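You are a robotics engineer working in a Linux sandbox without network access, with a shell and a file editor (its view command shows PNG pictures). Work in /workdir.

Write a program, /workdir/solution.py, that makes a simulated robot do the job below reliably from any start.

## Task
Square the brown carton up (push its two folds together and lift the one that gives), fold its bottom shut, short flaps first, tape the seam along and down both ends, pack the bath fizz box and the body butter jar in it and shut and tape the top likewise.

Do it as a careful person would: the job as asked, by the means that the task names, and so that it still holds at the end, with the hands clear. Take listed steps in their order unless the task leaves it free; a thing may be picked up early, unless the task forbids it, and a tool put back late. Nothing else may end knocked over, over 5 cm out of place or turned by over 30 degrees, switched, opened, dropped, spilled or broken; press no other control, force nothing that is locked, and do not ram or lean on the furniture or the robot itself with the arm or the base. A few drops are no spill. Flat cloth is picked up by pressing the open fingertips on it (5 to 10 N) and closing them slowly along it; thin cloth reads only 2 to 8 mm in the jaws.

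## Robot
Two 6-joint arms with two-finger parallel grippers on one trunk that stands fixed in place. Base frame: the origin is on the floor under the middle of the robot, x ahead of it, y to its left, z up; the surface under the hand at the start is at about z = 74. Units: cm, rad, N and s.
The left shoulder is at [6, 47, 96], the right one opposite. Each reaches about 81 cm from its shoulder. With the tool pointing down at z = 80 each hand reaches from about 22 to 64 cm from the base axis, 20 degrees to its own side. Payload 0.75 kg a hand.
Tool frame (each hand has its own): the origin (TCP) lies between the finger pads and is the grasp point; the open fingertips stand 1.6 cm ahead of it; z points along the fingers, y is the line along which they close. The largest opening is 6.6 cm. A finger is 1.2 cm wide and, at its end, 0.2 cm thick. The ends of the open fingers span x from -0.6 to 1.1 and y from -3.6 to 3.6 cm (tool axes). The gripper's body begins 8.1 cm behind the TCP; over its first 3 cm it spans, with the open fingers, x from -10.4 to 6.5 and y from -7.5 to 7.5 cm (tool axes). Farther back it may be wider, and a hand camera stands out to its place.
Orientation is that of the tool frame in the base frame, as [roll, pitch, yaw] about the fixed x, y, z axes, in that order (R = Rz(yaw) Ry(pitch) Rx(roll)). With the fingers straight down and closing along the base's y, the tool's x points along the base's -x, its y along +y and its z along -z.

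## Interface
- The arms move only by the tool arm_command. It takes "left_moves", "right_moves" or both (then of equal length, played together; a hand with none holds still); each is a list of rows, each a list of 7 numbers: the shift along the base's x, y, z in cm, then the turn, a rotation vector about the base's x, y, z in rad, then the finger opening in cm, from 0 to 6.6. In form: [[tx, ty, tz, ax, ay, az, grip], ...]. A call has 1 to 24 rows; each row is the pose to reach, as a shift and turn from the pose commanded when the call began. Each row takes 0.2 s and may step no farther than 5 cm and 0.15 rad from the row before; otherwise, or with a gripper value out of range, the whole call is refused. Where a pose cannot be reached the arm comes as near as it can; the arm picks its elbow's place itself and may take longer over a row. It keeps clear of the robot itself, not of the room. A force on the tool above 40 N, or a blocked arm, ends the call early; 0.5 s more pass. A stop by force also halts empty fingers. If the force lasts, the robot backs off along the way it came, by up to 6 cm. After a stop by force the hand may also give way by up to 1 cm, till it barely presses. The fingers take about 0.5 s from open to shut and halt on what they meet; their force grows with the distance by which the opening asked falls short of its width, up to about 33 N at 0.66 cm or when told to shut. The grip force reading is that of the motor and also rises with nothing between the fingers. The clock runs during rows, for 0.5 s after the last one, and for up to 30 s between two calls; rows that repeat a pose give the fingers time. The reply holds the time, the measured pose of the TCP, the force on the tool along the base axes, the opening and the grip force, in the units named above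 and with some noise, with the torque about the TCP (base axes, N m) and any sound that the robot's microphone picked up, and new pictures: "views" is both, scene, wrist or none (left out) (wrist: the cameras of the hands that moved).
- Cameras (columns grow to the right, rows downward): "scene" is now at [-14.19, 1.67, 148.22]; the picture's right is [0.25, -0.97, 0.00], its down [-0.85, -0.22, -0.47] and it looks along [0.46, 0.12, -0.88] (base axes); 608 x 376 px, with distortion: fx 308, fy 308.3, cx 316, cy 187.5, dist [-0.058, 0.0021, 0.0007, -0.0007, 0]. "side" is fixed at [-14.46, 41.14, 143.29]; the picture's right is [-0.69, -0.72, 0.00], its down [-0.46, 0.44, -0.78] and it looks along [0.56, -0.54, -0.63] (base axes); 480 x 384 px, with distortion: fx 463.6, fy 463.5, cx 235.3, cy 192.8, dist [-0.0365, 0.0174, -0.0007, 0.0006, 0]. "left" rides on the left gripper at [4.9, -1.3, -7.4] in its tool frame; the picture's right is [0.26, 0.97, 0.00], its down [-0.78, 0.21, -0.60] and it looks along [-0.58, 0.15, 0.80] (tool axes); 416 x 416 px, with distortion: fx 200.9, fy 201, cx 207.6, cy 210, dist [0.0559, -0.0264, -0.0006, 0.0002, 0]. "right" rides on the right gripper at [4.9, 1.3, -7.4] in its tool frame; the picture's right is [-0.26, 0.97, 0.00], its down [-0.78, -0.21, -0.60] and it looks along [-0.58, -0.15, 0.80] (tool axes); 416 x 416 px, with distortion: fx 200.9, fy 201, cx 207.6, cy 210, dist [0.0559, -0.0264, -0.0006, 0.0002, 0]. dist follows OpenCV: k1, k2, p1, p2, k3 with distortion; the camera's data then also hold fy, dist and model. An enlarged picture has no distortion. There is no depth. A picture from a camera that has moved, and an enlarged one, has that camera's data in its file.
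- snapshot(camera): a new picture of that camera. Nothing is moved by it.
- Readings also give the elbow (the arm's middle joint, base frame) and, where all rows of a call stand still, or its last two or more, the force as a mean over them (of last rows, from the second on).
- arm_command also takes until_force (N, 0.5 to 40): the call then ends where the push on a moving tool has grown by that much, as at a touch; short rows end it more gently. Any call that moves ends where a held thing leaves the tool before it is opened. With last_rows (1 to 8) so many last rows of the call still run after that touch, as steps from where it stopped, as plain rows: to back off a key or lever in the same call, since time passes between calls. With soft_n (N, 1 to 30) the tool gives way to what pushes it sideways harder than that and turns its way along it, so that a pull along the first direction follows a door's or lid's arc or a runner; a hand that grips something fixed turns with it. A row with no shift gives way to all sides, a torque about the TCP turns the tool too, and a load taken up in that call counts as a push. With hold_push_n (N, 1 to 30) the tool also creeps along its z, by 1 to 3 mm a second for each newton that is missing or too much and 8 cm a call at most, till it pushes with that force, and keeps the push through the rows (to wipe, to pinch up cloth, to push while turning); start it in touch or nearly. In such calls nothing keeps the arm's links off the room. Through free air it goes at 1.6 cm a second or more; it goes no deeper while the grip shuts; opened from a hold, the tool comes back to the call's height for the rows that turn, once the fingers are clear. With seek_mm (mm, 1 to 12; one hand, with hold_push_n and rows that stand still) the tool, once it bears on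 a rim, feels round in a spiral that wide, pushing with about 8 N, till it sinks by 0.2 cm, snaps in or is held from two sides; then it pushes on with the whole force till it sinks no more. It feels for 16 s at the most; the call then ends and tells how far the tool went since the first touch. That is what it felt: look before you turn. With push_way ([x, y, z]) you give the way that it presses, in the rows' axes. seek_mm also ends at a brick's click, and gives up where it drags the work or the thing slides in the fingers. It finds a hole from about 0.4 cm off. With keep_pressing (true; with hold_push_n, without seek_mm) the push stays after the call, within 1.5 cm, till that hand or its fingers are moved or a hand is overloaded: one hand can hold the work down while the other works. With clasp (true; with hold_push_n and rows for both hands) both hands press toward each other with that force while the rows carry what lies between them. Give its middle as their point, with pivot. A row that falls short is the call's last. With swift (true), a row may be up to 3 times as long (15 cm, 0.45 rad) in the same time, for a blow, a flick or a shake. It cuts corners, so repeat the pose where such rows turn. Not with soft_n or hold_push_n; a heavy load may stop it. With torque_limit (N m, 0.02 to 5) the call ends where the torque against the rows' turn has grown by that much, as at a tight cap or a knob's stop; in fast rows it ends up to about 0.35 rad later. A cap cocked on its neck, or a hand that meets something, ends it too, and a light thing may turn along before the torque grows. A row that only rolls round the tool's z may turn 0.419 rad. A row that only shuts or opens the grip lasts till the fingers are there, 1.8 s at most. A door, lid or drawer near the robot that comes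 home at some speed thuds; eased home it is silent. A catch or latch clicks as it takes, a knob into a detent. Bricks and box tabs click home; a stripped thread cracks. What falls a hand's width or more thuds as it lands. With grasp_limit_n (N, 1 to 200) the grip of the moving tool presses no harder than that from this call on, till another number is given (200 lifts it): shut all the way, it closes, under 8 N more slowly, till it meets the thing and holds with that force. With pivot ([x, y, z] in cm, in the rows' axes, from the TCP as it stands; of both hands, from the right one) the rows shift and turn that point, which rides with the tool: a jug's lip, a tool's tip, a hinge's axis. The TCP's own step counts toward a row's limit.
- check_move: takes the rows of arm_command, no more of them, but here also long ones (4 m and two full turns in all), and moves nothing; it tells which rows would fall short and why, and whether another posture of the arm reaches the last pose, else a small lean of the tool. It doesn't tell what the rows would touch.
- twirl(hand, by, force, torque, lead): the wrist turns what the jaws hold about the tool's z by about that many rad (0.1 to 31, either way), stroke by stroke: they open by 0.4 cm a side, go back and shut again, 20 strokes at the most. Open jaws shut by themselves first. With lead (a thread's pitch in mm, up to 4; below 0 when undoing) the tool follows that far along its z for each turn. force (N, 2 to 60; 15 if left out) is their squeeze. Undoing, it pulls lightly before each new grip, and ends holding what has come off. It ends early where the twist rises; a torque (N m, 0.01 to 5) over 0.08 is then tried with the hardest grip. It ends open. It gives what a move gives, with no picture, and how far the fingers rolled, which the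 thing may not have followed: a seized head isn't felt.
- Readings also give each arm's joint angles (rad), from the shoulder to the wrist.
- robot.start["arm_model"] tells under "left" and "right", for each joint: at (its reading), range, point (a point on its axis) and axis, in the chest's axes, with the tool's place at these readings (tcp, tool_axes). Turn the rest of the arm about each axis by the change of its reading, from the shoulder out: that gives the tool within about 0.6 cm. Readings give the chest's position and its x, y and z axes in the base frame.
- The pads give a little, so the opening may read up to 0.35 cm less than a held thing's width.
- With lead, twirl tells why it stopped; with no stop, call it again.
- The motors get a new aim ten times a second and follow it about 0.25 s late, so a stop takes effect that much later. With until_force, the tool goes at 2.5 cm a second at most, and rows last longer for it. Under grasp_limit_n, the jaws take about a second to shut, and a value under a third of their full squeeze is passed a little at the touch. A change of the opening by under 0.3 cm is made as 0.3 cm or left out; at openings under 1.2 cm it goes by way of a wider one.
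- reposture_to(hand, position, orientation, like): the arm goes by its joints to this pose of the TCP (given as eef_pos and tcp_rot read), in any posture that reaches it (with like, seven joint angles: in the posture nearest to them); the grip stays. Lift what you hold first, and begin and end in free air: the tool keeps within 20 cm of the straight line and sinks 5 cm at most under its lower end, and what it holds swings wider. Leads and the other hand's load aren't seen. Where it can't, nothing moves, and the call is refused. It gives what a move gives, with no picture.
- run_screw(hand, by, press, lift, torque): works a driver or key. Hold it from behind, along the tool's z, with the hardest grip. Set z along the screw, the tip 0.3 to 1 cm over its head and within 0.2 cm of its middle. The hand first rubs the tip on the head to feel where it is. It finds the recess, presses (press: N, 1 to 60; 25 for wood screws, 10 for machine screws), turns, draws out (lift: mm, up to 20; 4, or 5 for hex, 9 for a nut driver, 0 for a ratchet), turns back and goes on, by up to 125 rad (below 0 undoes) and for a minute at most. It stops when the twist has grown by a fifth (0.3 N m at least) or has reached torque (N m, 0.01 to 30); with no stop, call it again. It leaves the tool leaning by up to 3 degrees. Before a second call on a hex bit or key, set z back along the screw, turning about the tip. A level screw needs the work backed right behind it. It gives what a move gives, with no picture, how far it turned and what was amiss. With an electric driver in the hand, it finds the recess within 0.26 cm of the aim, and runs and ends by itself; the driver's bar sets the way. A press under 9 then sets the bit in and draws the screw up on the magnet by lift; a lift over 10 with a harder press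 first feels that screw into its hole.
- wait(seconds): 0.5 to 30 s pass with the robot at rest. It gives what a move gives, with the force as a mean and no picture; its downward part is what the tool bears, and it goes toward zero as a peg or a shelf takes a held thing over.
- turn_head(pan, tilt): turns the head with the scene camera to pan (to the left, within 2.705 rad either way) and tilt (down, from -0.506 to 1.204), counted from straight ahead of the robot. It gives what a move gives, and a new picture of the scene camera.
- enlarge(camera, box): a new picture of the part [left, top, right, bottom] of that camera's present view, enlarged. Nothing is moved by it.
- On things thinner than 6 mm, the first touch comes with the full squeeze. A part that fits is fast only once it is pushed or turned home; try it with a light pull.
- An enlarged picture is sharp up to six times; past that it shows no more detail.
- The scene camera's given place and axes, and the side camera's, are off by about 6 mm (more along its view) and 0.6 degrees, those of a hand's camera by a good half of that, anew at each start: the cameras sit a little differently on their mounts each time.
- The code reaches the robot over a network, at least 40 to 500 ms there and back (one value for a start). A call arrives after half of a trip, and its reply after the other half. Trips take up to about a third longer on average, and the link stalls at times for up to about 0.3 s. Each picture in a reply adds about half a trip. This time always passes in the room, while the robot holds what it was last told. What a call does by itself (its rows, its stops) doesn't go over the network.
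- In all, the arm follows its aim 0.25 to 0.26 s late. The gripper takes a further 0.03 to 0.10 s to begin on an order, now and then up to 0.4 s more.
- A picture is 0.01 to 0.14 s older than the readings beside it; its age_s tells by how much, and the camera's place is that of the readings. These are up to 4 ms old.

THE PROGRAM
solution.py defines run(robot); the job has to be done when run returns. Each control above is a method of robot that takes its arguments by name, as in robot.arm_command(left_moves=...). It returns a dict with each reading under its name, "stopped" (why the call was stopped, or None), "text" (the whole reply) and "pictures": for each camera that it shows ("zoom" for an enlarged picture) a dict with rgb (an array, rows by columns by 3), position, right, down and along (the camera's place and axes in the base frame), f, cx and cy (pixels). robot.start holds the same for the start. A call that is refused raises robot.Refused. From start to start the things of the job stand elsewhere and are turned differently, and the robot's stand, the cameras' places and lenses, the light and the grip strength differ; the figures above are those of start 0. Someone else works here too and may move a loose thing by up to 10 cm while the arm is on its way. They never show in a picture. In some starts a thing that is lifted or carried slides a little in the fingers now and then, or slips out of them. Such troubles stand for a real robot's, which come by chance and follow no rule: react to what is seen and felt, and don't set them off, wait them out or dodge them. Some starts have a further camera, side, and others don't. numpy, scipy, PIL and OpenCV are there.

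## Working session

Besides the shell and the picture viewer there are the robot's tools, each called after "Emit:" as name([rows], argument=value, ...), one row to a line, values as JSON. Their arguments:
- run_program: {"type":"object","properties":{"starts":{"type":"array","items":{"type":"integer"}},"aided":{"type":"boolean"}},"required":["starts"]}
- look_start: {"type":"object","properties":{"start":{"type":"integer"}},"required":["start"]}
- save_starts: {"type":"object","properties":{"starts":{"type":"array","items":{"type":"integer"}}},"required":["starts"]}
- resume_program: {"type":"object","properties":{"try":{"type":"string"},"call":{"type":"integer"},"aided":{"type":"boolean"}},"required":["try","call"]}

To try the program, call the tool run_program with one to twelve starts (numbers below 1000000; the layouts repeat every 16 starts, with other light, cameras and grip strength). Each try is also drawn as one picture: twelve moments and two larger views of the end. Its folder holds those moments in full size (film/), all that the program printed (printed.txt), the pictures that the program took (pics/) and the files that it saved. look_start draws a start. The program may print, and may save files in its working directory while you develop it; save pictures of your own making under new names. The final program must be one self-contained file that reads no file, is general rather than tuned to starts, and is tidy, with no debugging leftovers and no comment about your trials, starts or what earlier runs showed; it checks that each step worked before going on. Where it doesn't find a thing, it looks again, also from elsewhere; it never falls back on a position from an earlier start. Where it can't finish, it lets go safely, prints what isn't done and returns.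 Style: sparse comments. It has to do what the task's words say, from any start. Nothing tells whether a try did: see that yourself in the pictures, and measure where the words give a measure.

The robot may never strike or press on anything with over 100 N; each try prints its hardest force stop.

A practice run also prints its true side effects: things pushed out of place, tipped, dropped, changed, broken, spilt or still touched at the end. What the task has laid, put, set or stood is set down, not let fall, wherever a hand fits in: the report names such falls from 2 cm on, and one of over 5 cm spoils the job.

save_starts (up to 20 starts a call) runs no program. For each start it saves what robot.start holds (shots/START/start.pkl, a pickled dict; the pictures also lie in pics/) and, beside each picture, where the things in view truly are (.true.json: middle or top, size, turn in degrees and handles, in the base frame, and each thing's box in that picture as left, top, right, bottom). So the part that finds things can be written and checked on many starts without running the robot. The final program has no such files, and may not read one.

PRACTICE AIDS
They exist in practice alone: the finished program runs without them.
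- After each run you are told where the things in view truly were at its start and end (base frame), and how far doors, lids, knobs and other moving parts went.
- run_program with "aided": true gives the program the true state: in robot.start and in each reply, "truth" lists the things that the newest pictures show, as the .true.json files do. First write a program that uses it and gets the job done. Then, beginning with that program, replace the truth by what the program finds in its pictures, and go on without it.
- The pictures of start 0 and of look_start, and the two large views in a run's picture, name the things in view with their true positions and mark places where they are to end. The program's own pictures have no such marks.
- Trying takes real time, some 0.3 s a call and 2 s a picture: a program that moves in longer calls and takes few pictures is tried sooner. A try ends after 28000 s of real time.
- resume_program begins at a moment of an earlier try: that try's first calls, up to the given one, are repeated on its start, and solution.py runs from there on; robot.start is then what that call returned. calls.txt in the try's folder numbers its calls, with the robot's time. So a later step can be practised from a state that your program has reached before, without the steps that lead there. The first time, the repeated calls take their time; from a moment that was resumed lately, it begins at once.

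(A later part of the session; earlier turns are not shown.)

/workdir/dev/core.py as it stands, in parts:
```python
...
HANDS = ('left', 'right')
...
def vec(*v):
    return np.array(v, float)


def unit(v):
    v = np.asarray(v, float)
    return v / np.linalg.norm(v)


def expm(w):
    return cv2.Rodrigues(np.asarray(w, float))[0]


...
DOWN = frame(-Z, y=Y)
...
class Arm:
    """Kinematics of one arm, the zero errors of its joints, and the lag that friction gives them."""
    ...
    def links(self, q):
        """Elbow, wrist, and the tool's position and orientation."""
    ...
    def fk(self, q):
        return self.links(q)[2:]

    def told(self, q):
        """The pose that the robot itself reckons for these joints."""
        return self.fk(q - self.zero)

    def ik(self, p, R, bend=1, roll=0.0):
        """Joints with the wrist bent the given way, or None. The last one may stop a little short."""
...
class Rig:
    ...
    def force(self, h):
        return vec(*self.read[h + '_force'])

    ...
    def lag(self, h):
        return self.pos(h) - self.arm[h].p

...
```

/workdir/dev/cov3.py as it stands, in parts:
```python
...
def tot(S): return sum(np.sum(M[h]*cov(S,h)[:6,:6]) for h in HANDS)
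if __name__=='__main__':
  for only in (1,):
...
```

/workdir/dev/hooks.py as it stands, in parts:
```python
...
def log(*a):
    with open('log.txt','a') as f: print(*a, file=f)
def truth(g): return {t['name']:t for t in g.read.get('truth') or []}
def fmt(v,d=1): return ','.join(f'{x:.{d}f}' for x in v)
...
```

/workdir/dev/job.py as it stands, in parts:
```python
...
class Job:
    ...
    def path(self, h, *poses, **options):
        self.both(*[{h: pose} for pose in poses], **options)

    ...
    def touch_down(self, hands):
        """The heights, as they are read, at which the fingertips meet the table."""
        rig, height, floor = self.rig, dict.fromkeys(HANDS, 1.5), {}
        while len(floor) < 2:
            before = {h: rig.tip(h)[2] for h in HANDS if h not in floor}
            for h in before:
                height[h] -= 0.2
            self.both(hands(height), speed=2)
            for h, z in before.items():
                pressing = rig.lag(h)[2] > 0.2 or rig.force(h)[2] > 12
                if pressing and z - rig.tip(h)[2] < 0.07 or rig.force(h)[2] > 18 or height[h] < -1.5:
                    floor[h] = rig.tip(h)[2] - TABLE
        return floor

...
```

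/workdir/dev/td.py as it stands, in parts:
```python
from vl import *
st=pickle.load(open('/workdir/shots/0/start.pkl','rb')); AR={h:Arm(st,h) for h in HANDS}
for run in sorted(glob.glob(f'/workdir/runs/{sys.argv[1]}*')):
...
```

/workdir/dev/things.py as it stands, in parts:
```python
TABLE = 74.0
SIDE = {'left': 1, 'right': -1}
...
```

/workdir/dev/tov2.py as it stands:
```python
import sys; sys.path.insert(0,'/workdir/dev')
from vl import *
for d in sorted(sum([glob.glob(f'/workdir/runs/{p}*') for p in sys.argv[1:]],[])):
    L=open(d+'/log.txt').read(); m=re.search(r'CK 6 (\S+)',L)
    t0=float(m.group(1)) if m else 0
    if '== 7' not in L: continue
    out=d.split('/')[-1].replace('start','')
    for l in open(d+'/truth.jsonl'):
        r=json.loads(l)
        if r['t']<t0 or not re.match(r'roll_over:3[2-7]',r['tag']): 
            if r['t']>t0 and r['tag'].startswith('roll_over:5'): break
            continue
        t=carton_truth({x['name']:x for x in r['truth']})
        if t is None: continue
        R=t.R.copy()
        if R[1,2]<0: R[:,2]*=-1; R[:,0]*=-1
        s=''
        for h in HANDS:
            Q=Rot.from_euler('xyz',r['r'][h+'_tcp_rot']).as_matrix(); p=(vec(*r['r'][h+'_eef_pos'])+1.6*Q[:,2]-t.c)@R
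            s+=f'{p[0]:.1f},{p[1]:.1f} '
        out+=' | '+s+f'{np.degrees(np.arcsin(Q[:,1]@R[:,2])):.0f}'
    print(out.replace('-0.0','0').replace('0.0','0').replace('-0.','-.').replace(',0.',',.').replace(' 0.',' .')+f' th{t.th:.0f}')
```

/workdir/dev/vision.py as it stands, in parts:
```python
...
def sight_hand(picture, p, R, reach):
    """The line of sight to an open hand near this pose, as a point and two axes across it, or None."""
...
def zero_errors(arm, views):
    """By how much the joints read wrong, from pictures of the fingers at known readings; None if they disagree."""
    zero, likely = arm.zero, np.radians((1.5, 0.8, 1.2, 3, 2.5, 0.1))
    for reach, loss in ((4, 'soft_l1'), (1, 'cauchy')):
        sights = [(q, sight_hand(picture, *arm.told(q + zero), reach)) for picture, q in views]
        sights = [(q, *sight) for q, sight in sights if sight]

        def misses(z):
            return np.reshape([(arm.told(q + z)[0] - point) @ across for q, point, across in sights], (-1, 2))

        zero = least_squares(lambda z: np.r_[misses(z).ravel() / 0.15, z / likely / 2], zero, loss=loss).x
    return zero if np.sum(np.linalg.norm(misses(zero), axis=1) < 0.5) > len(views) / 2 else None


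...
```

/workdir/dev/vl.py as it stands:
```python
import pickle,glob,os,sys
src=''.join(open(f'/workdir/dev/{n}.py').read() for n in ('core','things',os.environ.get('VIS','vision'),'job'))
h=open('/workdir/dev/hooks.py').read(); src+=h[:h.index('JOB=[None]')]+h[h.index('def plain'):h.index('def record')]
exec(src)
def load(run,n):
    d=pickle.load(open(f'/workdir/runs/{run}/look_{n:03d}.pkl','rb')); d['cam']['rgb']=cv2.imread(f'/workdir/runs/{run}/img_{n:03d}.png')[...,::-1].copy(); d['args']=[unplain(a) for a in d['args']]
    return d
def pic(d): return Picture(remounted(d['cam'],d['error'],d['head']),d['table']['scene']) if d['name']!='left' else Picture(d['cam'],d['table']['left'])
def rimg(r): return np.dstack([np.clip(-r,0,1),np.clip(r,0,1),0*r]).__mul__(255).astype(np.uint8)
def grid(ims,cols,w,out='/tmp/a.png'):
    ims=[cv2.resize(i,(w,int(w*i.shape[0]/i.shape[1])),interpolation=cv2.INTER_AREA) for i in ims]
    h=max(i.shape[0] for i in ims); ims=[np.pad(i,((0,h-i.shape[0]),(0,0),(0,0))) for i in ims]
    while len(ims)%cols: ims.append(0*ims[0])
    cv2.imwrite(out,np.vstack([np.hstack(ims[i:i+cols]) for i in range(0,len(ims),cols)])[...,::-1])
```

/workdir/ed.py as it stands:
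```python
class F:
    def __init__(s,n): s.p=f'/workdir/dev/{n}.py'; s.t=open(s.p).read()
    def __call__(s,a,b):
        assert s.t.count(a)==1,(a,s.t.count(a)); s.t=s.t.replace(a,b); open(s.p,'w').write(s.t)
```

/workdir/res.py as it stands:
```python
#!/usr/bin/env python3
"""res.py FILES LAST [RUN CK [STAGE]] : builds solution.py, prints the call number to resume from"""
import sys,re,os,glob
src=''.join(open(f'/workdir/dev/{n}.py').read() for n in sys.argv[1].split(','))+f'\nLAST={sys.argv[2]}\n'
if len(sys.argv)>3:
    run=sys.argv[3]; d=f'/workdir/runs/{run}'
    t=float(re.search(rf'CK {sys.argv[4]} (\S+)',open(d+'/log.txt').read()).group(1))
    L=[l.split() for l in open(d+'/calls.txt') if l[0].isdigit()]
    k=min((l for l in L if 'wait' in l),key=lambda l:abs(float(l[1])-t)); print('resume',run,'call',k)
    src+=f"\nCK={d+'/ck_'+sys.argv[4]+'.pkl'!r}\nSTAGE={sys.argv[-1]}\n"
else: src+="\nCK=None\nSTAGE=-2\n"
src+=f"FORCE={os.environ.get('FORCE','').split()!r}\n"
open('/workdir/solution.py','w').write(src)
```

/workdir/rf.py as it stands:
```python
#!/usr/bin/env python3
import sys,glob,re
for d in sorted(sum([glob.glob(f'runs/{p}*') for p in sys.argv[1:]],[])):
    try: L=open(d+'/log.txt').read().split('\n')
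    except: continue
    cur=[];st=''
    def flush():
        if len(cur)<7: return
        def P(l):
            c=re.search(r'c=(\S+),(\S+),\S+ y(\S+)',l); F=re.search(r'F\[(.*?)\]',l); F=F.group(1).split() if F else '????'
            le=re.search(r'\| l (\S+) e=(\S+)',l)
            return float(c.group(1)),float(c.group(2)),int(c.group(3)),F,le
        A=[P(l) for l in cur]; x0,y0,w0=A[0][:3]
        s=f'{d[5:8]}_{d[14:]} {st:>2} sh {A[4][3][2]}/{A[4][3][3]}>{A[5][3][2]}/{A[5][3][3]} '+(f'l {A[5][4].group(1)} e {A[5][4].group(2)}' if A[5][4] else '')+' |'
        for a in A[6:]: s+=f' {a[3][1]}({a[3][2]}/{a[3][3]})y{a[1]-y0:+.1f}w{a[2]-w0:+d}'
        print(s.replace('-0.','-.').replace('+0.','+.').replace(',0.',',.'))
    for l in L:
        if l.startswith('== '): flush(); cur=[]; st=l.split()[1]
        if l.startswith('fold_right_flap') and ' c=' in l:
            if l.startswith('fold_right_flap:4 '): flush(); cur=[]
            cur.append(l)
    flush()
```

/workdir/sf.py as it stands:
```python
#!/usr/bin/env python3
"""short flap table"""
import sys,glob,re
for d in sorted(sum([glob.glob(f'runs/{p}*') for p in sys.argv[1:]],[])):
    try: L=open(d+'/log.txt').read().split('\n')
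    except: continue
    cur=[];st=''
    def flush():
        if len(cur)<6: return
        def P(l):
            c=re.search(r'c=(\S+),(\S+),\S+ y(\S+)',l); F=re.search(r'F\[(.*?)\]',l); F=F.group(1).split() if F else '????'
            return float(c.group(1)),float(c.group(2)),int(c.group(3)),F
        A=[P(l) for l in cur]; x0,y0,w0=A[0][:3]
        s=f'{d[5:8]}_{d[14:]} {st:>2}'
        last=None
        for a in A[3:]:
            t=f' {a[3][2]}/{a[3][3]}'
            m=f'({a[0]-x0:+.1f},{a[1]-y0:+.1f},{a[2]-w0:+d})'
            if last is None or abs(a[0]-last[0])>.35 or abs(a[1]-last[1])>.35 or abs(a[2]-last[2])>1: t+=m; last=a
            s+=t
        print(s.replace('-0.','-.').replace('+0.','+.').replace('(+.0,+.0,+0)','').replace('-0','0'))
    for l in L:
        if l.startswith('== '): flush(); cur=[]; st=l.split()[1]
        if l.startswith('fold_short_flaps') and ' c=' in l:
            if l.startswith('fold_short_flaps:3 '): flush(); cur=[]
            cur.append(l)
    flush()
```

```bash
cd /workdir; grep -h "^\(touch\|lift_fold\|squeeze\)" runs/087_start46/log.txt | head -32 | cut -c1-170; cd dev; cat > fg7.py <<'E'
from vl import *
st=pickle.load(open('/workdir/shots/0/start.pkl','rb')); AR={h:Arm(st,h) for h in HANDS}
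D={}
for r in (34,36,40,42,45,46):
    Z0=[np.radians([float(x) for x in m.split(',')]) for m in re.findall(r'ZERO ([-\d]\S+)',open(f'/workdir/runs/087_start{r}/log.txt').read())]
    for run,ns in((f'087_start{r}',range(5,13)),(f'086_start{r}',range(5,25) if r!=40 else ())):
        for n in ns:
            d=load(run,n); P=pic(d)
            for h,z in zip(HANDS,Z0):
                if '086' in run and d['args'][0]!=h: continue
                q=np.array(d['read'][h+'_joint angles'])[AR[h].used]; s=sight_hand(P,*AR[h].fk(q+z),1)
                if s: D.setdefault((r,h),[]).append((n-5 if '087' in run else 10+(n-5)//2,q,*s))
pickle.dump(D,open('/tmp/fg7.pkl','wb'))
E
python3 fg7.py; cat > fg8.py <<'E'
from vl import *
st=pickle.load(open('/workdir/shots/0/start.pkl','rb')); AR={h:Arm(st,h) for h in HANDS}
D=pickle.load(open('/tmp/fg7.pkl','rb'))
names=['q1','q2','q3','q4','q5','bx','by','bz','rx','ry','g1','g2','g3','g4','g5','tx','ty','tz','up','fore']
def pred(h,q,x):
    A=AR[h]; qq=q.copy(); qq[:5]+=np.radians(x[:5]+x[10:15]*q[:5]); e,w,p,R=A.links(qq)
    p=p+R@x[15:18]+unit(e-A.shoulder)*x[18]+unit(w-e)*x[19]
    return A.shoulder+expm(np.radians([x[8],x[9],0]))@(p-A.shoulder)+x[5:8]
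def fit(k,extra):
    idx=list(range(5))+[names.index(e) for e in extra]
    def full(y): x=np.zeros(20); x[idx]=y; return x
    s=least_squares(lambda y:np.r_[np.concatenate([(pred(k[1],q,full(y))-p)@E for _,q,p,E in D[k]])/0.15,y/5],np.zeros(len(idx)),loss='soft_l1'); return s
if __name__=='__main__':
  print(list(D))
  for extra in [[]]+[[n] for n in names[5:]]+[['bx','by','bz'],['tx','ty','tz'],['rx','ry']]:
    S=[fit(k,extra) for k in D]; print(extra,round(sum(s.cost for s in S)),fmt([s.cost for s in S],0),fmt([s.x[-1] for s in S]))
E
python3 fg8.py
```

```text
lift_fold:13 t=64 c=34.1,-22.8,74.6 y-0 th=2 e1z=0.00 | l 33.6,-3.0,86.0 e=-0.0,0.1,-0.0 F=-7,11,1 | r 34.3,-43.5,86.1 e=0.0,-0.1,0.1 F=2,-1,6 
lift_fold:14 t=66 c=34.1,-22.8,74.6 y-0 th=2 e1z=0.00 | l 33.3,-2.9,78.0 e=-0.3,0.1,-0.0 F=2,-2,4 | r 34.4,-43.4,78.2 e=0.1,0.0,0.2 F=2,-1,4 
lift_fold:16 t=67 c=34.1,-22.8,74.6 y-0 th=2 e1z=0.00 | l 33.3,-2.9,75.3 e=-0.3,0.1,-0.4 F=-2,3,4 | r 34.2,-43.4,75.9 e=-0.1,-0.0,0.1 F=3,-1,5 
lift_fold:17 t=67 c=34.1,-22.8,74.6 y-0 th=2 e1z=0.00 | l 33.9,-3.3,75.8 e=0.2,-0.2,0.0 F=-3,4,-2 | r 34.4,-43.4,75.6 e=0.1,0.0,-0.1 F=-9,3,3 
touch_down:7 t=68 c=34.1,-22.8,74.6 y-0 th=2 e1z=0.00 | l 34.0,-3.3,75.5 e=0.4,-0.3,0.2 F=-5,7,4 | r 34.6,-43.5,75.2 e=0.3,-0.1,-0.1 F=-5,1,7 
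touch_down:7 t=69 c=34.1,-22.8,74.6 y-0 th=2 e1z=0.00 | l 34.1,-3.4,75.4 e=0.4,-0.4,0.3 F=-3,3,5 | r 34.6,-43.5,75.0 e=0.3,-0.1,-0.1 F=-6,1,6 
touch_down:7 t=70 c=34.1,-22.8,74.6 y-0 th=2 e1z=0.00 | l 34.1,-3.4,75.4 e=0.4,-0.4,0.3 F=-2,2,5 | r 34.6,-43.5,74.7 e=0.3,-0.1,-0.2 F=-8,-1,5 
touch_down:7 t=71 c=34.1,-22.8,74.6 y-0 th=2 e1z=0.00 | l 34.1,-3.4,75.4 e=0.4,-0.4,0.3 F=-2,2,4 | r 34.6,-43.6,74.6 e=0.3,-0.2,-0.1 F=-8,-0,8 
touch_down:7 t=72 c=34.1,-22.8,74.6 y-0 th=2 e1z=0.00 | l 34.1,-3.4,75.4 e=0.4,-0.4,0.3 F=-2,3,5 | r 34.6,-43.6,74.6 e=0.3,-0.2,0.1 F=-8,-2,14 
lift_fold:19 t=73 c=34.1,-22.8,74.6 y-0 th=2 e1z=0.00 | l 33.8,-4.0,75.4 e=0.1,-0.0,-0.0 F=-8,14,2 | r 34.2,-42.3,74.9 e=-0.1,0.2,-0.1 F=3,-1,5 
squeeze:3 t=74 c=34.1,-22.8,74.6 y-0 th=2 e1z=0.00 | l 33.7,-4.6,75.3 e=0.0,-0.0,-0.2 F=-9,14,4 | r 34.2,-41.7,74.8 e=-0.1,0.1,-0.2 F=4,-2,2 
squeeze:3 t=75 c=34.1,-22.8,74.6 y-0 th=2 e1z=0.00 | l 33.7,-4.7,75.4 e=0.1,0.1,-0.1 F=-9,14,3 | r 34.1,-41.5,74.8 e=-0.1,0.1,-0.2 F=-1,-1,3 
squeeze:3 t=76 c=34.1,-22.8,74.6 y-0 th=2 e1z=0.00 | l 33.7,-5.0,75.4 e=0.1,0.0,-0.0 F=-8,14,3 | r 34.1,-41.3,74.8 e=-0.1,0.1,-0.2 F=-1,-1,2 
squeeze:3 t=76 c=34.1,-22.8,74.6 y-0 th=2 e1z=0.00 | l 33.6,-5.2,75.4 e=-0.0,0.0,-0.0 F=-8,14,4 | r 34.1,-41.1,74.8 e=-0.1,0.1,-0.2 F=4,-1,0 
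squeeze:3 t=77 c=34.1,-22.7,74.6 y-0 th=2 e1z=0.00 | l 33.7,-5.5,75.3 e=0.1,-0.0,-0.1 F=-8,15,4 | r 34.2,-41.0,74.8 e=-0.1,0.0,-0.2 F=4,-2,-0 
squeeze:3 t=78 c=34.1,-22.6,74.6 y0 th=2 e1z=0.00 | l 33.7,-5.7,75.4 e=0.1,-0.0,-0.1 F=-8,14,3 | r 34.2,-40.9,74.8 e=-0.1,-0.1,-0.2 F=4,-0,-1 
squeeze:3 t=79 c=34.1,-22.4,74.6 y0 th=2 e1z=0.00 | l 33.7,-5.9,75.3 e=-0.0,-0.0,-0.1 F=-9,15,2 | r 34.1,-40.7,74.8 e=-0.1,-0.1,-0.2 F=3,-1,-1 
squeeze:3 t=80 c=34.1,-22.2,74.6 y0 th=2 e1z=0.00 | l 33.6,-6.1,75.4 e=-0.1,-0.1,-0.1 F=-8,15,3 | r 34.2,-40.5,74.8 e=-0.1,-0.0,-0.2 F=6,-2,-4 
squeeze:3 t=80 c=34.1,-22.0,74.6 y0 th=2 e1z=0.00 | l 33.6,-6.2,75.4 e=-0.0,0.0,-0.0 F=-8,15,5 | r 34.2,-40.2,74.8 e=-0.0,-0.0,-0.2 F=8,-2,-4 
squeeze:3 t=81 c=34.0,-21.7,74.6 y0 th=2 e1z=0.00 | l 33.7,-6.4,75.3 e=-0.0,0.1,-0.1 F=-9,15,3 | r 34.2,-40.0,74.8 e=-0.0,0.0,-0.2 F=7,-2,-4 
squeeze:3 t=82 c=34.1,-21.6,74.6 y0 th=2 e1z=0.00 | l 33.7,-6.7,75.3 e=-0.0,-0.1,-0.1 F=-8,16,3 | r 34.2,-39.8,74.8 e=-0.0,-0.0,-0.2 F=6,-1,-3 
squeeze:3 t=83 c=34.1,-21.3,74.6 y1 th=2 e1z=0.00 | l 33.7,-6.8,75.4 e=0.0,-0.0,-0.1 F=-9,15,3 | r 34.2,-39.6,74.8 e=0.0,0.0,-0.2 F=7,-1,-4 
lift_fold:29 t=85 c=34.0,-21.1,74.6 y1 th=2 e1z=0.00 | l 33.8,-3.3,86.1 e=0.2,-0.1,0.1 F=1,0,-7 | r 34.4,-43.2,86.1 e=0.1,0.0,0.1 F=-0,1,-9 
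lift_fold:30 t=89 c=34.0,-21.1,74.6 y1 th=2 e1z=0.00 | l 27.8,20.2,105.8 e=-0.2,0.2,0.4 F=7,-9,2 | r 27.9,-28.5,105.7 e=-0.1,-0.0,0.2 F=2,0,-7 
lift_fold:13 t=92 c=34.0,-21.1,74.6 y1 th=2 e1z=0.00 | l 33.3,-1.2,85.8 e=-0.1,-0.1,-0.2 F=-8,13,1 | r 34.7,-41.3,86.0 e=0.2,0.2,-0.0 F=2,-0,6 
lift_fold:14 t=94 c=34.0,-21.1,74.6 y1 th=2 e1z=0.00 | l 33.3,-1.4,77.6 e=-0.2,-0.2,-0.4 F=2,-3,4 | r 34.8,-41.6,77.9 e=0.2,-0.1,-0.1 F=4,-1,5 
lift_fold:16 t=95 c=34.0,-21.1,74.6 y1 th=2 e1z=0.00 | l 33.1,-1.3,75.3 e=-0.3,-0.2,-0.4 F=1,-2,4 | r 34.6,-41.6,75.8 e=0.1,-0.1,0.1 F=3,-1,5 
lift_fold:17 t=96 c=34.0,-21.1,74.6 y1 th=2 e1z=0.00 | l 33.1,-1.0,75.2 e=-0.3,0.2,-0.5 F=8,-12,-8 | r 34.7,-41.5,75.6 e=0.2,0.0,-0.1 F=-8,2,4 
touch_down:7 t=97 c=34.0,-21.1,74.6 y1 th=2 e1z=0.00 | l 33.3,-1.0,75.0 e=-0.2,0.1,-0.3 F=-5,6,4 | r 35.1,-41.5,75.4 e=0.6,-0.0,0.1 F=-3,0,4 
touch_down:7 t=97 c=34.0,-21.1,74.6 y1 th=2 e1z=0.00 | l 33.2,-0.8,74.6 e=-0.2,0.3,-0.5 F=-8,11,4 | r 35.2,-41.6,75.2 e=0.6,-0.0,0.1 F=-1,0,6 
touch_down:7 t=98 c=34.0,-21.1,74.6 y1 th=2 e1z=0.00 | l 33.2,-0.8,74.5 e=-0.2,0.3,-0.4 F=-7,10,4 | r 35.1,-41.6,74.9 e=0.6,-0.1,0.0 F=-2,-0,5 
touch_down:7 t=99 c=34.0,-21.1,74.6 y1 th=2 e1z=0.00 | l 33.2,-0.8,74.4 e=-0.2,0.3,-0.3 F=-7,8,4 | r 35.2,-41.6,74.8 e=0.6,-0.1,0.1 F=-0,1,5 
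[(34, 'left'), (34, 'right'), (36, 'right'), (36, 'left'), (40, 'left'), (40, 'right'), (42, 'left'), (42, 'right'), (45, 'left'), (45, 'right'), (46, 'left'), (46, 'right')]
[] 81 5,13,5,10,4,4,6,5,6,12,5,7 0.9,-2.9,1.4,-2.1,1.2,1.8,2.3,-0.8,-0.6,-1.2,-0.9,-0.9
['bx'] 66 5,11,2,7,3,4,3,3,6,10,5,7 0.1,-0.6,0.5,-0.7,0.2,-0.1,0.7,-0.4,-0.2,-0.4,0.0,-0.3
['by'] 58 4,11,5,10,1,1,6,5,3,5,4,3 -0.2,0.4,-0.0,0.2,-0.7,-0.6,-0.0,0.0,-0.4,-0.6,-0.3,-0.5
['bz'] 63 4,7,4,10,3,3,6,3,3,11,4,7 -0.6,-1.4,0.3,-0.1,-0.9,0.7,0.5,-0.5,-0.9,0.4,-0.7,0.3
['rx'] 65 5,8,4,9,2,1,5,4,5,11,4,7 0.0,-1.9,0.2,1.0,1.5,1.4,-0.9,-0.6,0.8,0.7,0.8,0.6
['ry'] 68 5,9,4,10,2,1,5,4,5,11,5,6 0.2,-1.8,0.4,-0.7,-0.9,1.8,0.6,-0.6,-0.3,0.9,-0.4,0.8
['g1'] 75 3,13,4,9,3,3,6,4,5,11,5,7 -0.6,0.5,-0.6,0.5,-0.3,-0.7,-0.4,0.3,-0.4,0.4,-0.2,0.3
['g2'] 61 5,10,4,10,2,2,6,5,4,5,4,4 -0.2,-0.9,0.2,0.2,-0.8,0.9,0.1,-0.2,-0.5,1.4,-0.6,0.9
['g3'] 75 5,13,5,9,3,3,5,5,5,10,5,7 0.1,0.2,0.0,-0.4,0.5,-0.4,0.3,-0.1,0.1,-0.4,0.2,-0.3
['g4'] 79 5,13,5,10,2,3,6,5,6,12,5,7 0.0,0.0,-0.0,-0.1,1.1,-0.5,-0.1,-0.0,0.0,-0.1,0.0,-0.1
['g5'] 77 5,13,4,9,3,3,5,5,6,11,5,7 -0.1,-0.1,-0.1,0.3,-0.6,1.0,-0.2,-0.1,-0.1,0.2,-0.1,0.0
['tx'] 78 5,13,4,10,3,3,6,5,5,11,5,7 0.0,-0.0,-0.0,-0.1,-0.2,0.4,0.0,-0.0,-0.1,0.1,-0.0,0.1
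['ty'] 79 5,13,4,10,3,4,5,5,6,12,5,7 -0.0,-0.2,0.1,-0.0,-0.1,-0.1,-0.2,0.0,-0.0,0.0,0.1,0.1
['tz'] 72 5,11,4,9,3,3,4,4,5,11,5,7 0.0,0.2,-0.0,0.2,0.1,-0.1,-0.2,0.1,0.1,-0.1,0.1,-0.1
['up'] 72 4,10,4,10,4,4,5,3,5,11,4,7 -0.3,-0.7,0.1,-0.3,-0.1,0.1,0.3,-0.3,-0.2,-0.1,-0.3,-0.0
['fore'] 73 5,12,5,9,2,3,5,5,5,10,4,7 0.1,0.3,0.0,-0.3,0.4,-0.3,0.2,0.1,0.1,-0.4,0.2,-0.2
['bx', 'by', 'bz'] 34 3,5,2,7,1,1,3,2,2,3,3,3 -1.0,-0.5,-0.2,0.2,-0.5,-0.7,-0.2,-0.5,-0.5,-0.8,-0.5,-0.6
['tx', 'ty', 'tz'] 68 5,11,4,9,3,2,4,4,4,10,5,6 0.0,0.3,-0.1,0.2,0.1,-0.1,-0.2,0.1,0.1,-0.1,0.0,-0.1
['rx', 'ry'] 61 4,8,4,9,2,1,5,4,4,11,4,6 1.3,0.7,0.9,-0.0,0.2,1.2,-0.1,0.2,1.1,0.5,0.7,0.8
```

```bash
cd /workdir/dev; cat > fg9.py <<'E'
from fg8 import *
TD={}
for r in (34,36,40,42,45,46):
    L=[json.loads(l) for l in open(f'/workdir/runs/087_start{r}/truth.jsonl')]
    a=[a for a,b in zip(L,L[1:]) if a['tag'].startswith('touch') and not b['tag'].startswith('touch')][-1]
    for h in HANDS: TD[r,h]=np.array(a['r'][h+'_joint angles'])[AR[h].used]
HOME={h:AR[h].ik(vec(35,SIDE[h]*16,101),DOWN) for h in HANDS}
likely=np.radians((1.5, 0.8, 1.2, 3, 2.5, 0.1))
def go(sub,prior=0,wide=2):
    out=[];H=[]
    for k in sorted(D,key=lambda k:k[::-1]):
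        A=AR[k[1]]; home=lambda z:A.fk(HOME[k[1]]+z)[0]-A.fk(HOME[k[1]])[0]
        z=least_squares(lambda z:np.r_[np.concatenate([(A.fk(q+z)[0]-p)@E for i,q,p,E in D[k] if i in sub])/0.15,z/likely/wide,prior*home(z)],np.zeros(6),loss='cauchy').x
        p,R=A.fk(TD[k]+z); out.append((p+1.6*R[:,2])[2]-74); H.append(home(z))
    print(sub[8:],prior,wide,fmt(out,2),f'{np.mean(out):.2f} {np.std(out):.2f}','home',fmt(np.mean(H,0),2),fmt(np.std(H,0),2))
b=list(range(8))
for e in([],[17],[19],[17,19],[12],[13],[14],[12,13,14],list(range(10,20))): go(b+e)
go(b,2); go(b,4); go(b,2,1); go(b,0,1); go(b+[13],2,1); go(b+[17,19],2,1)
E
python3 fg9.py
```

```text
[] 0 2 0.52,-0.12,0.26,0.54,0.07,-0.04,0.11,0.33,0.84,0.30,0.82,0.53 0.35 0.30 home -0.08,-0.07,0.06 0.27,0.46,0.35
[17] 0 2 0.48,-0.14,0.26,0.49,0.05,-0.07,0.04,0.33,0.84,0.31,0.67,0.48 0.31 0.29 home -0.06,-0.08,0.02 0.26,0.45,0.34
[19] 0 2 0.53,-0.17,0.26,0.63,0.09,-0.03,-0.22,0.35,0.84,0.29,0.70,0.50 0.31 0.33 home -0.04,-0.09,0.03 0.33,0.40,0.39
[17, 19] 0 2 0.51,-0.17,0.26,0.57,0.09,-0.05,-0.12,0.34,0.84,0.31,0.61,0.46 0.30 0.30 home -0.04,-0.09,0.01 0.29,0.42,0.37
[12] 0 2 0.50,-0.03,0.26,0.47,0.09,0.03,0.29,0.29,0.84,0.33,0.81,0.52 0.37 0.26 home -0.10,-0.07,0.08 0.24,0.47,0.31
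[13] 0 2 0.51,-0.13,0.26,0.54,0.06,-0.05,-0.19,0.35,0.84,0.30,0.90,0.58 0.33 0.34 home -0.05,-0.08,0.05 0.30,0.42,0.42
[14] 0 2 0.51,-0.06,0.26,0.54,0.06,-0.04,0.11,0.33,0.84,0.32,0.82,0.53 0.35 0.29 home -0.08,-0.06,0.07 0.28,0.45,0.34
[12, 13, 14] 0 2 0.49,0.03,0.26,0.46,0.08,0.02,0.18,0.33,0.84,0.35,0.86,0.58 0.37 0.27 home -0.09,-0.07,0.09 0.24,0.45,0.33
[10, 11, 12, 13, 14, 15, 16, 17, 18, 19] 0 2 0.50,-0.01,0.26,0.60,0.12,0.07,-0.02,0.35,0.84,0.31,0.60,0.48 0.34 0.26 home -0.06,-0.10,0.05 0.28,0.39,0.33
[] 2 2 0.50,-0.07,0.29,0.48,0.09,0.07,0.22,0.32,0.65,0.29,0.63,0.47 0.33 0.22 home -0.06,-0.07,0.03 0.21,0.46,0.25
[] 4 2 0.49,-0.02,0.31,0.38,0.14,0.19,0.27,0.29,0.51,0.30,0.46,0.41 0.31 0.15 home -0.03,-0.06,0.00 0.15,0.46,0.18
[] 2 1 0.52,-0.09,0.33,0.48,0.12,0.12,0.18,0.33,0.61,0.28,0.59,0.44 0.32 0.20 home -0.05,-0.07,0.03 0.19,0.46,0.24
[] 0 1 0.53,-0.14,0.30,0.54,0.10,0.03,0.11,0.34,0.79,0.29,0.80,0.50 0.35 0.28 home -0.08,-0.07,0.06 0.26,0.46,0.33
[13] 2 1 0.51,-0.09,0.33,0.48,0.11,0.11,0.11,0.34,0.61,0.29,0.75,0.47 0.34 0.23 home -0.05,-0.07,0.04 0.19,0.44,0.28
[17, 19] 2 1 0.51,-0.15,0.33,0.51,0.13,0.06,0.13,0.33,0.61,0.29,0.45,0.39 0.30 0.21 home -0.04,-0.08,-0.00 0.19,0.43,0.26
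```

```bash
cd /workdir; cat > /tmp/e.py <<'E'
import sys; sys.path.insert(0,'/workdir')
from ed import F
rep=F('vision')
rep('''    zero, likely = arm.zero, np.radians((1.5, 0.8, 1.2, 3, 2.5, 0.1))
    for reach''','''    def unlikely(z):
        """The errors are some degrees, and they nearly cancel for a hand that hangs in front of the robot."""
        return np.r_[z / np.radians((3, 1.6, 2.4, 6, 5, 0.2)), (arm.told(rest + z)[0] - arm.told(rest)[0]) / 0.25]

    def misses(z):
        return np.reshape([(arm.told(q + z)[0] - point) @ across for q, point, across in sights], (-1, 2))

    zero, rest = arm.zero, arm.ik(vec(35, arm.shoulder[1] / 3, 101), DOWN)
    for reach''')
rep('''if sight]

        def misses(z):
            return np.reshape([(arm.told(q + z)[0] - point) @ across for q, point, across in sights], (-1, 2))

        zero = least_squares(lambda z: np.r_[misses(z).ravel() / 0.15, z / likely / 2], zero, loss=loss).x''','''if sight]
        zero = least_squares(lambda z: np.r_[misses(z).ravel() / 0.15, unlikely(z)], zero, loss=loss).x''')
rep=F('job')
rep('''                pressing = rig.lag(h)[2] > 0.2 or rig.force(h)[2] > 12
''','''                pressing = rig.lag(h)[2] > (0.2 if z < TABLE + 0.8 else 0.6) or rig.force(h)[2] > 12
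''')
E
python3 /tmp/e.py; ./sf.py 087; ./rf.py 087; python3 dev/tov2.py 087 | cut -c1-200
```

```text
087_34  3 0/0(+.3,-.1,+0) 97/0 98/0 99/88(+.8,+.4,-5) 100/103 100/104 98/104(+1.0,+.5,-7) 98/104
087_34 10 0/0 97/0 98/0 99/89(+.4,-.3,-2) 99/102 99/105 96/105 96/105
087_36  3 0/0 103/0(-.8,+.1,+0) 104/0 103/80(+.4,+.4,-4) 103/100 103/103 89/102 89/102
087_36 10 0/-2 98/0(-.5,+.0,-1) 98/0 99/82 99/99 99/102 90/102 90/102
087_40  3 0/0(+.4,-.1,+0) 105/0(+.4,-.2,-2) 105/0 106/86(+.8,+.4,-6) 106/101 106/102 97/102 97/102
087_40 10 0/0 106/0 107/0 106/88(+.5,-.4,+0) 106/101 106/103 95/103 95/102
087_42  3 0/0 101/0 102/0(-.4,-.2,+0) 102/89(+.4,+.2,-4) 102/104 102/104 96/104 96/104
087_42 10 0/0 101/0 102/0 103/91 103/104 103/104 96/104 96/104
087_45  3 0/0 109/0 109/0 109/82(+.5,+.0,-2) 110/99 110/101 90/101 90/101
087_46  3 0/0 102/0 103/0 104/86(+.6,+.5,-4) 104/98 104/99 87/99 87/99
087_46 10 0/0 107/0 108/0 108/86 108/99 108/102 91/102 91/102
087_34  3 sh 98/104>94/100 l 2.1,3.6,-1.2 e -.3,-.5,1.0 | -48(100/103)y+.2w+1 27(106/105)y+.8w+0 29(104/104)y+1.5w+0 36(104/103)y+1.6w+1 78(102/102)y+1.5w+1 91(102/102)y+1.6w+1
087_34 10 sh 96/104>103/108 l 2.2,3.4,-2.1 e -.3,-.7,.2 | -48(103/107)y+.3w+0 28(103/107)y+.6w-1 32(101/106)y+1.0w-1 37(100/105)y+1.1w+0 77(100/105)y+1.1w+0 91(100/105)y+1.2w+1
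087_36  3 sh 89/102>87/99 l 2.0,3.6,-1.3 e -.2,-.4,.9 | -49(94/104)y+.1w+0 30(96/104)y+.7w+1 31(93/102)y+1.5w+1 37(93/101)y+1.7w+3 83(92/100)y+1.6w+3 90(92/100)y+1.9w+4
087_36 10 sh 90/102>88/99 l 2.3,3.6,-1.4 e -.1,-.5,.9 | -48(92/102)y+.0w+0 33(95/103)y+.2w+0 37(94/103)y+.4w+1 44(94/102)y+.6w+2 84(94/102)y+.6w+2 91(94/102)y+.6w+2
087_40  3 sh 97/102>94/99 l 2.3,3.4,-1.4 e -.2,-.4,.9 | -53(96/100)y+.1w+0 26(104/103)y+1.2w+0 30(101/101)y+1.8w+0 44(102/101)y+1.9w+0 79(100/99)y+2.4w+4 91(100/99)y+2.9w+5
087_40 10 sh 95/102>95/101 l 2.4,3.2,-1.6 e -.1,-.5,.7 | -56(97/102)y+.1w+0 36(97/102)y+.2w+0 38(97/102)y+.4w+0 44(98/102)y+.6w+1 91(98/102)y+.6w+1 91(98/102)y+.7w+2
087_42  3 sh 96/104>96/102 l 1.9,3.6,-1.3 e -.3,-.5,1.0 | -48(104/107)y+.1w+1 29(107/107)y+.8w+1 32(106/106)y+1.2w+2 41(105/105)y+1.4w+2 82(104/104)y+1.5w+2 91(104/104)y+1.6w+3
087_42 10 sh 96/104>99/105 l 2.1,3.4,-1.6 e -.2,-.6,.7 | -48(101/105)y+.0w+0 33(103/105)y+.1w+0 37(104/105)y+.1w+0 43(104/105)y+.3w+1 85(104/105)y+.4w+1 91(104/104)y+.4w+1
087_45  3 sh 90/100>88/98 l 2.2,3.7,-1.2 e -.0,-.3,1.0 | -51(97/102)y+.0w+0 32(98/102)y+.3w+1 33(96/101)y+.7w+1 39(96/100)y+1.1w+3 88(95/100)y+1.0w+4 91(95/100)y+1.5w+5
087_46  3 sh 87/99>93/102 l 2.0,3.6,-1.7 e -.4,-.2,.6 | -49(90/98)y+.0w+0 32(90/96)y+.7w+1 33(94/99)y+1.3w+2 44(95/99)y+1.4w+2 87(95/99)y+1.4w+2 91(96/99)y+1.7w+3
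087_46 10 sh 91/102>93/102 l 2.1,3.6,-1.8 e -.2,-.3,.5 | -50(93/100)y+.0w+0 35(94/100)y+.2w+0 36(92/98)y+.4w+0 46(92/98)y+.6w+1 89(92/98)y+.6w+1 90(91/98)y+.8w+2
087_34 | 1.8,-1.1 2.8,1.6 -5 | .6,-1.4 2.8,.1 -4 | 0,-.4 2.0,-1.2 -2 | -1.3,.8 .7,-1.8 -0 | -2.0,1.7 -.7,-1.6 2 | -1.6,2.6 -1.9,-.8 4 | 1.0,4.9 -.6,3.4 6 th92
087_36 | 1.5,1.1 -1.6,1.2 4 | 1.4,.7 -1.5,2.3 3 | 1.1,.4 -.9,3.1 1 | .7,.9 0,3.4 -0 | 0,.9 1.0,3.3 -2 | -.9,1.1 1.7,2.6 -3 | .2,3.7 3.7,3.8 -4 th89
087_40 | 2.0,-.8 -2.4,1.6 4 | .5,-1.1 -2.2,2.9 3 | -1.1,-.4 -1.3,4.0 1 | -2.5,1.4 -.1,4.3 -1 | -2.8,2.8 1.2,4.0 -3 | -2.5,3.8 2.1,3.2 -4 | .9,5.4 4.7,3.6 -3 th91
087_42 | -.6,-.2 .4,1.3 -1 | -1.0,.8 .5,1.1 -1 | -.4,2.0 .5,.9 -1 | -.1,3.0 .3,.8 -1 | .1,3.1 .1,.7 -0 | .9,3.0 -.1,.7 0 | -.6,3.9 -1.4,3.6 1 th90
087_45 | 1.0,.9 -1.8,3.0 4 | 1.0,.8 -1.0,3.9 2 | .3,1.0 0,4.2 -1 | -.3,1.7 1.1,4.1 -4 | -.6,2.1 1.9,3.3 -5 | -1.3,2.2 2.3,2.2 -5 | 0,4.1 3.3,2.5 -4 th90
087_46 | 1.4,.2 -1.3,1.9 3 | .8,-.1 -.8,2.6 1 | .5,.2 0,2.9 -1 | -.5,.8 .8,2.8 -3 | -1.0,1.1 1.4,2.1 -4 | -1.4,1.4 1.6,1.3 -4 | -1.6,4.3 1.3,3.1 -3 th89
```

```bash
cd /workdir && ./res.py core,things,stub,job,hooks 99; python3 dev/mock.py 0 | head -2; ./res.py core,things,vision,job,hooks 99; cd dev; cat > t1.py <<'E'
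from vl import *
import time
st=pickle.load(open('/workdir/shots/0/start.pkl','rb'))
for h in HANDS:
    A=Arm(st,h); V=[(pic(d),np.array(d['read'][h+'_joint angles'])[A.used]) for d in (load('087_start45',n) for n in range(5,13))]; t=time.time(); print(np.degrees(zero_errors(A,V)),time.time()-t)
E
python3 t1.py
```

```text
done
calls 452 clock 833
[ 0.47  0.43 -0.51 -0.21 -0.62  0.  ] 0.9218227863311768
[-1.91 -1.16  1.68  4.69 -1.17  0.  ] 1.0721359252929688
```

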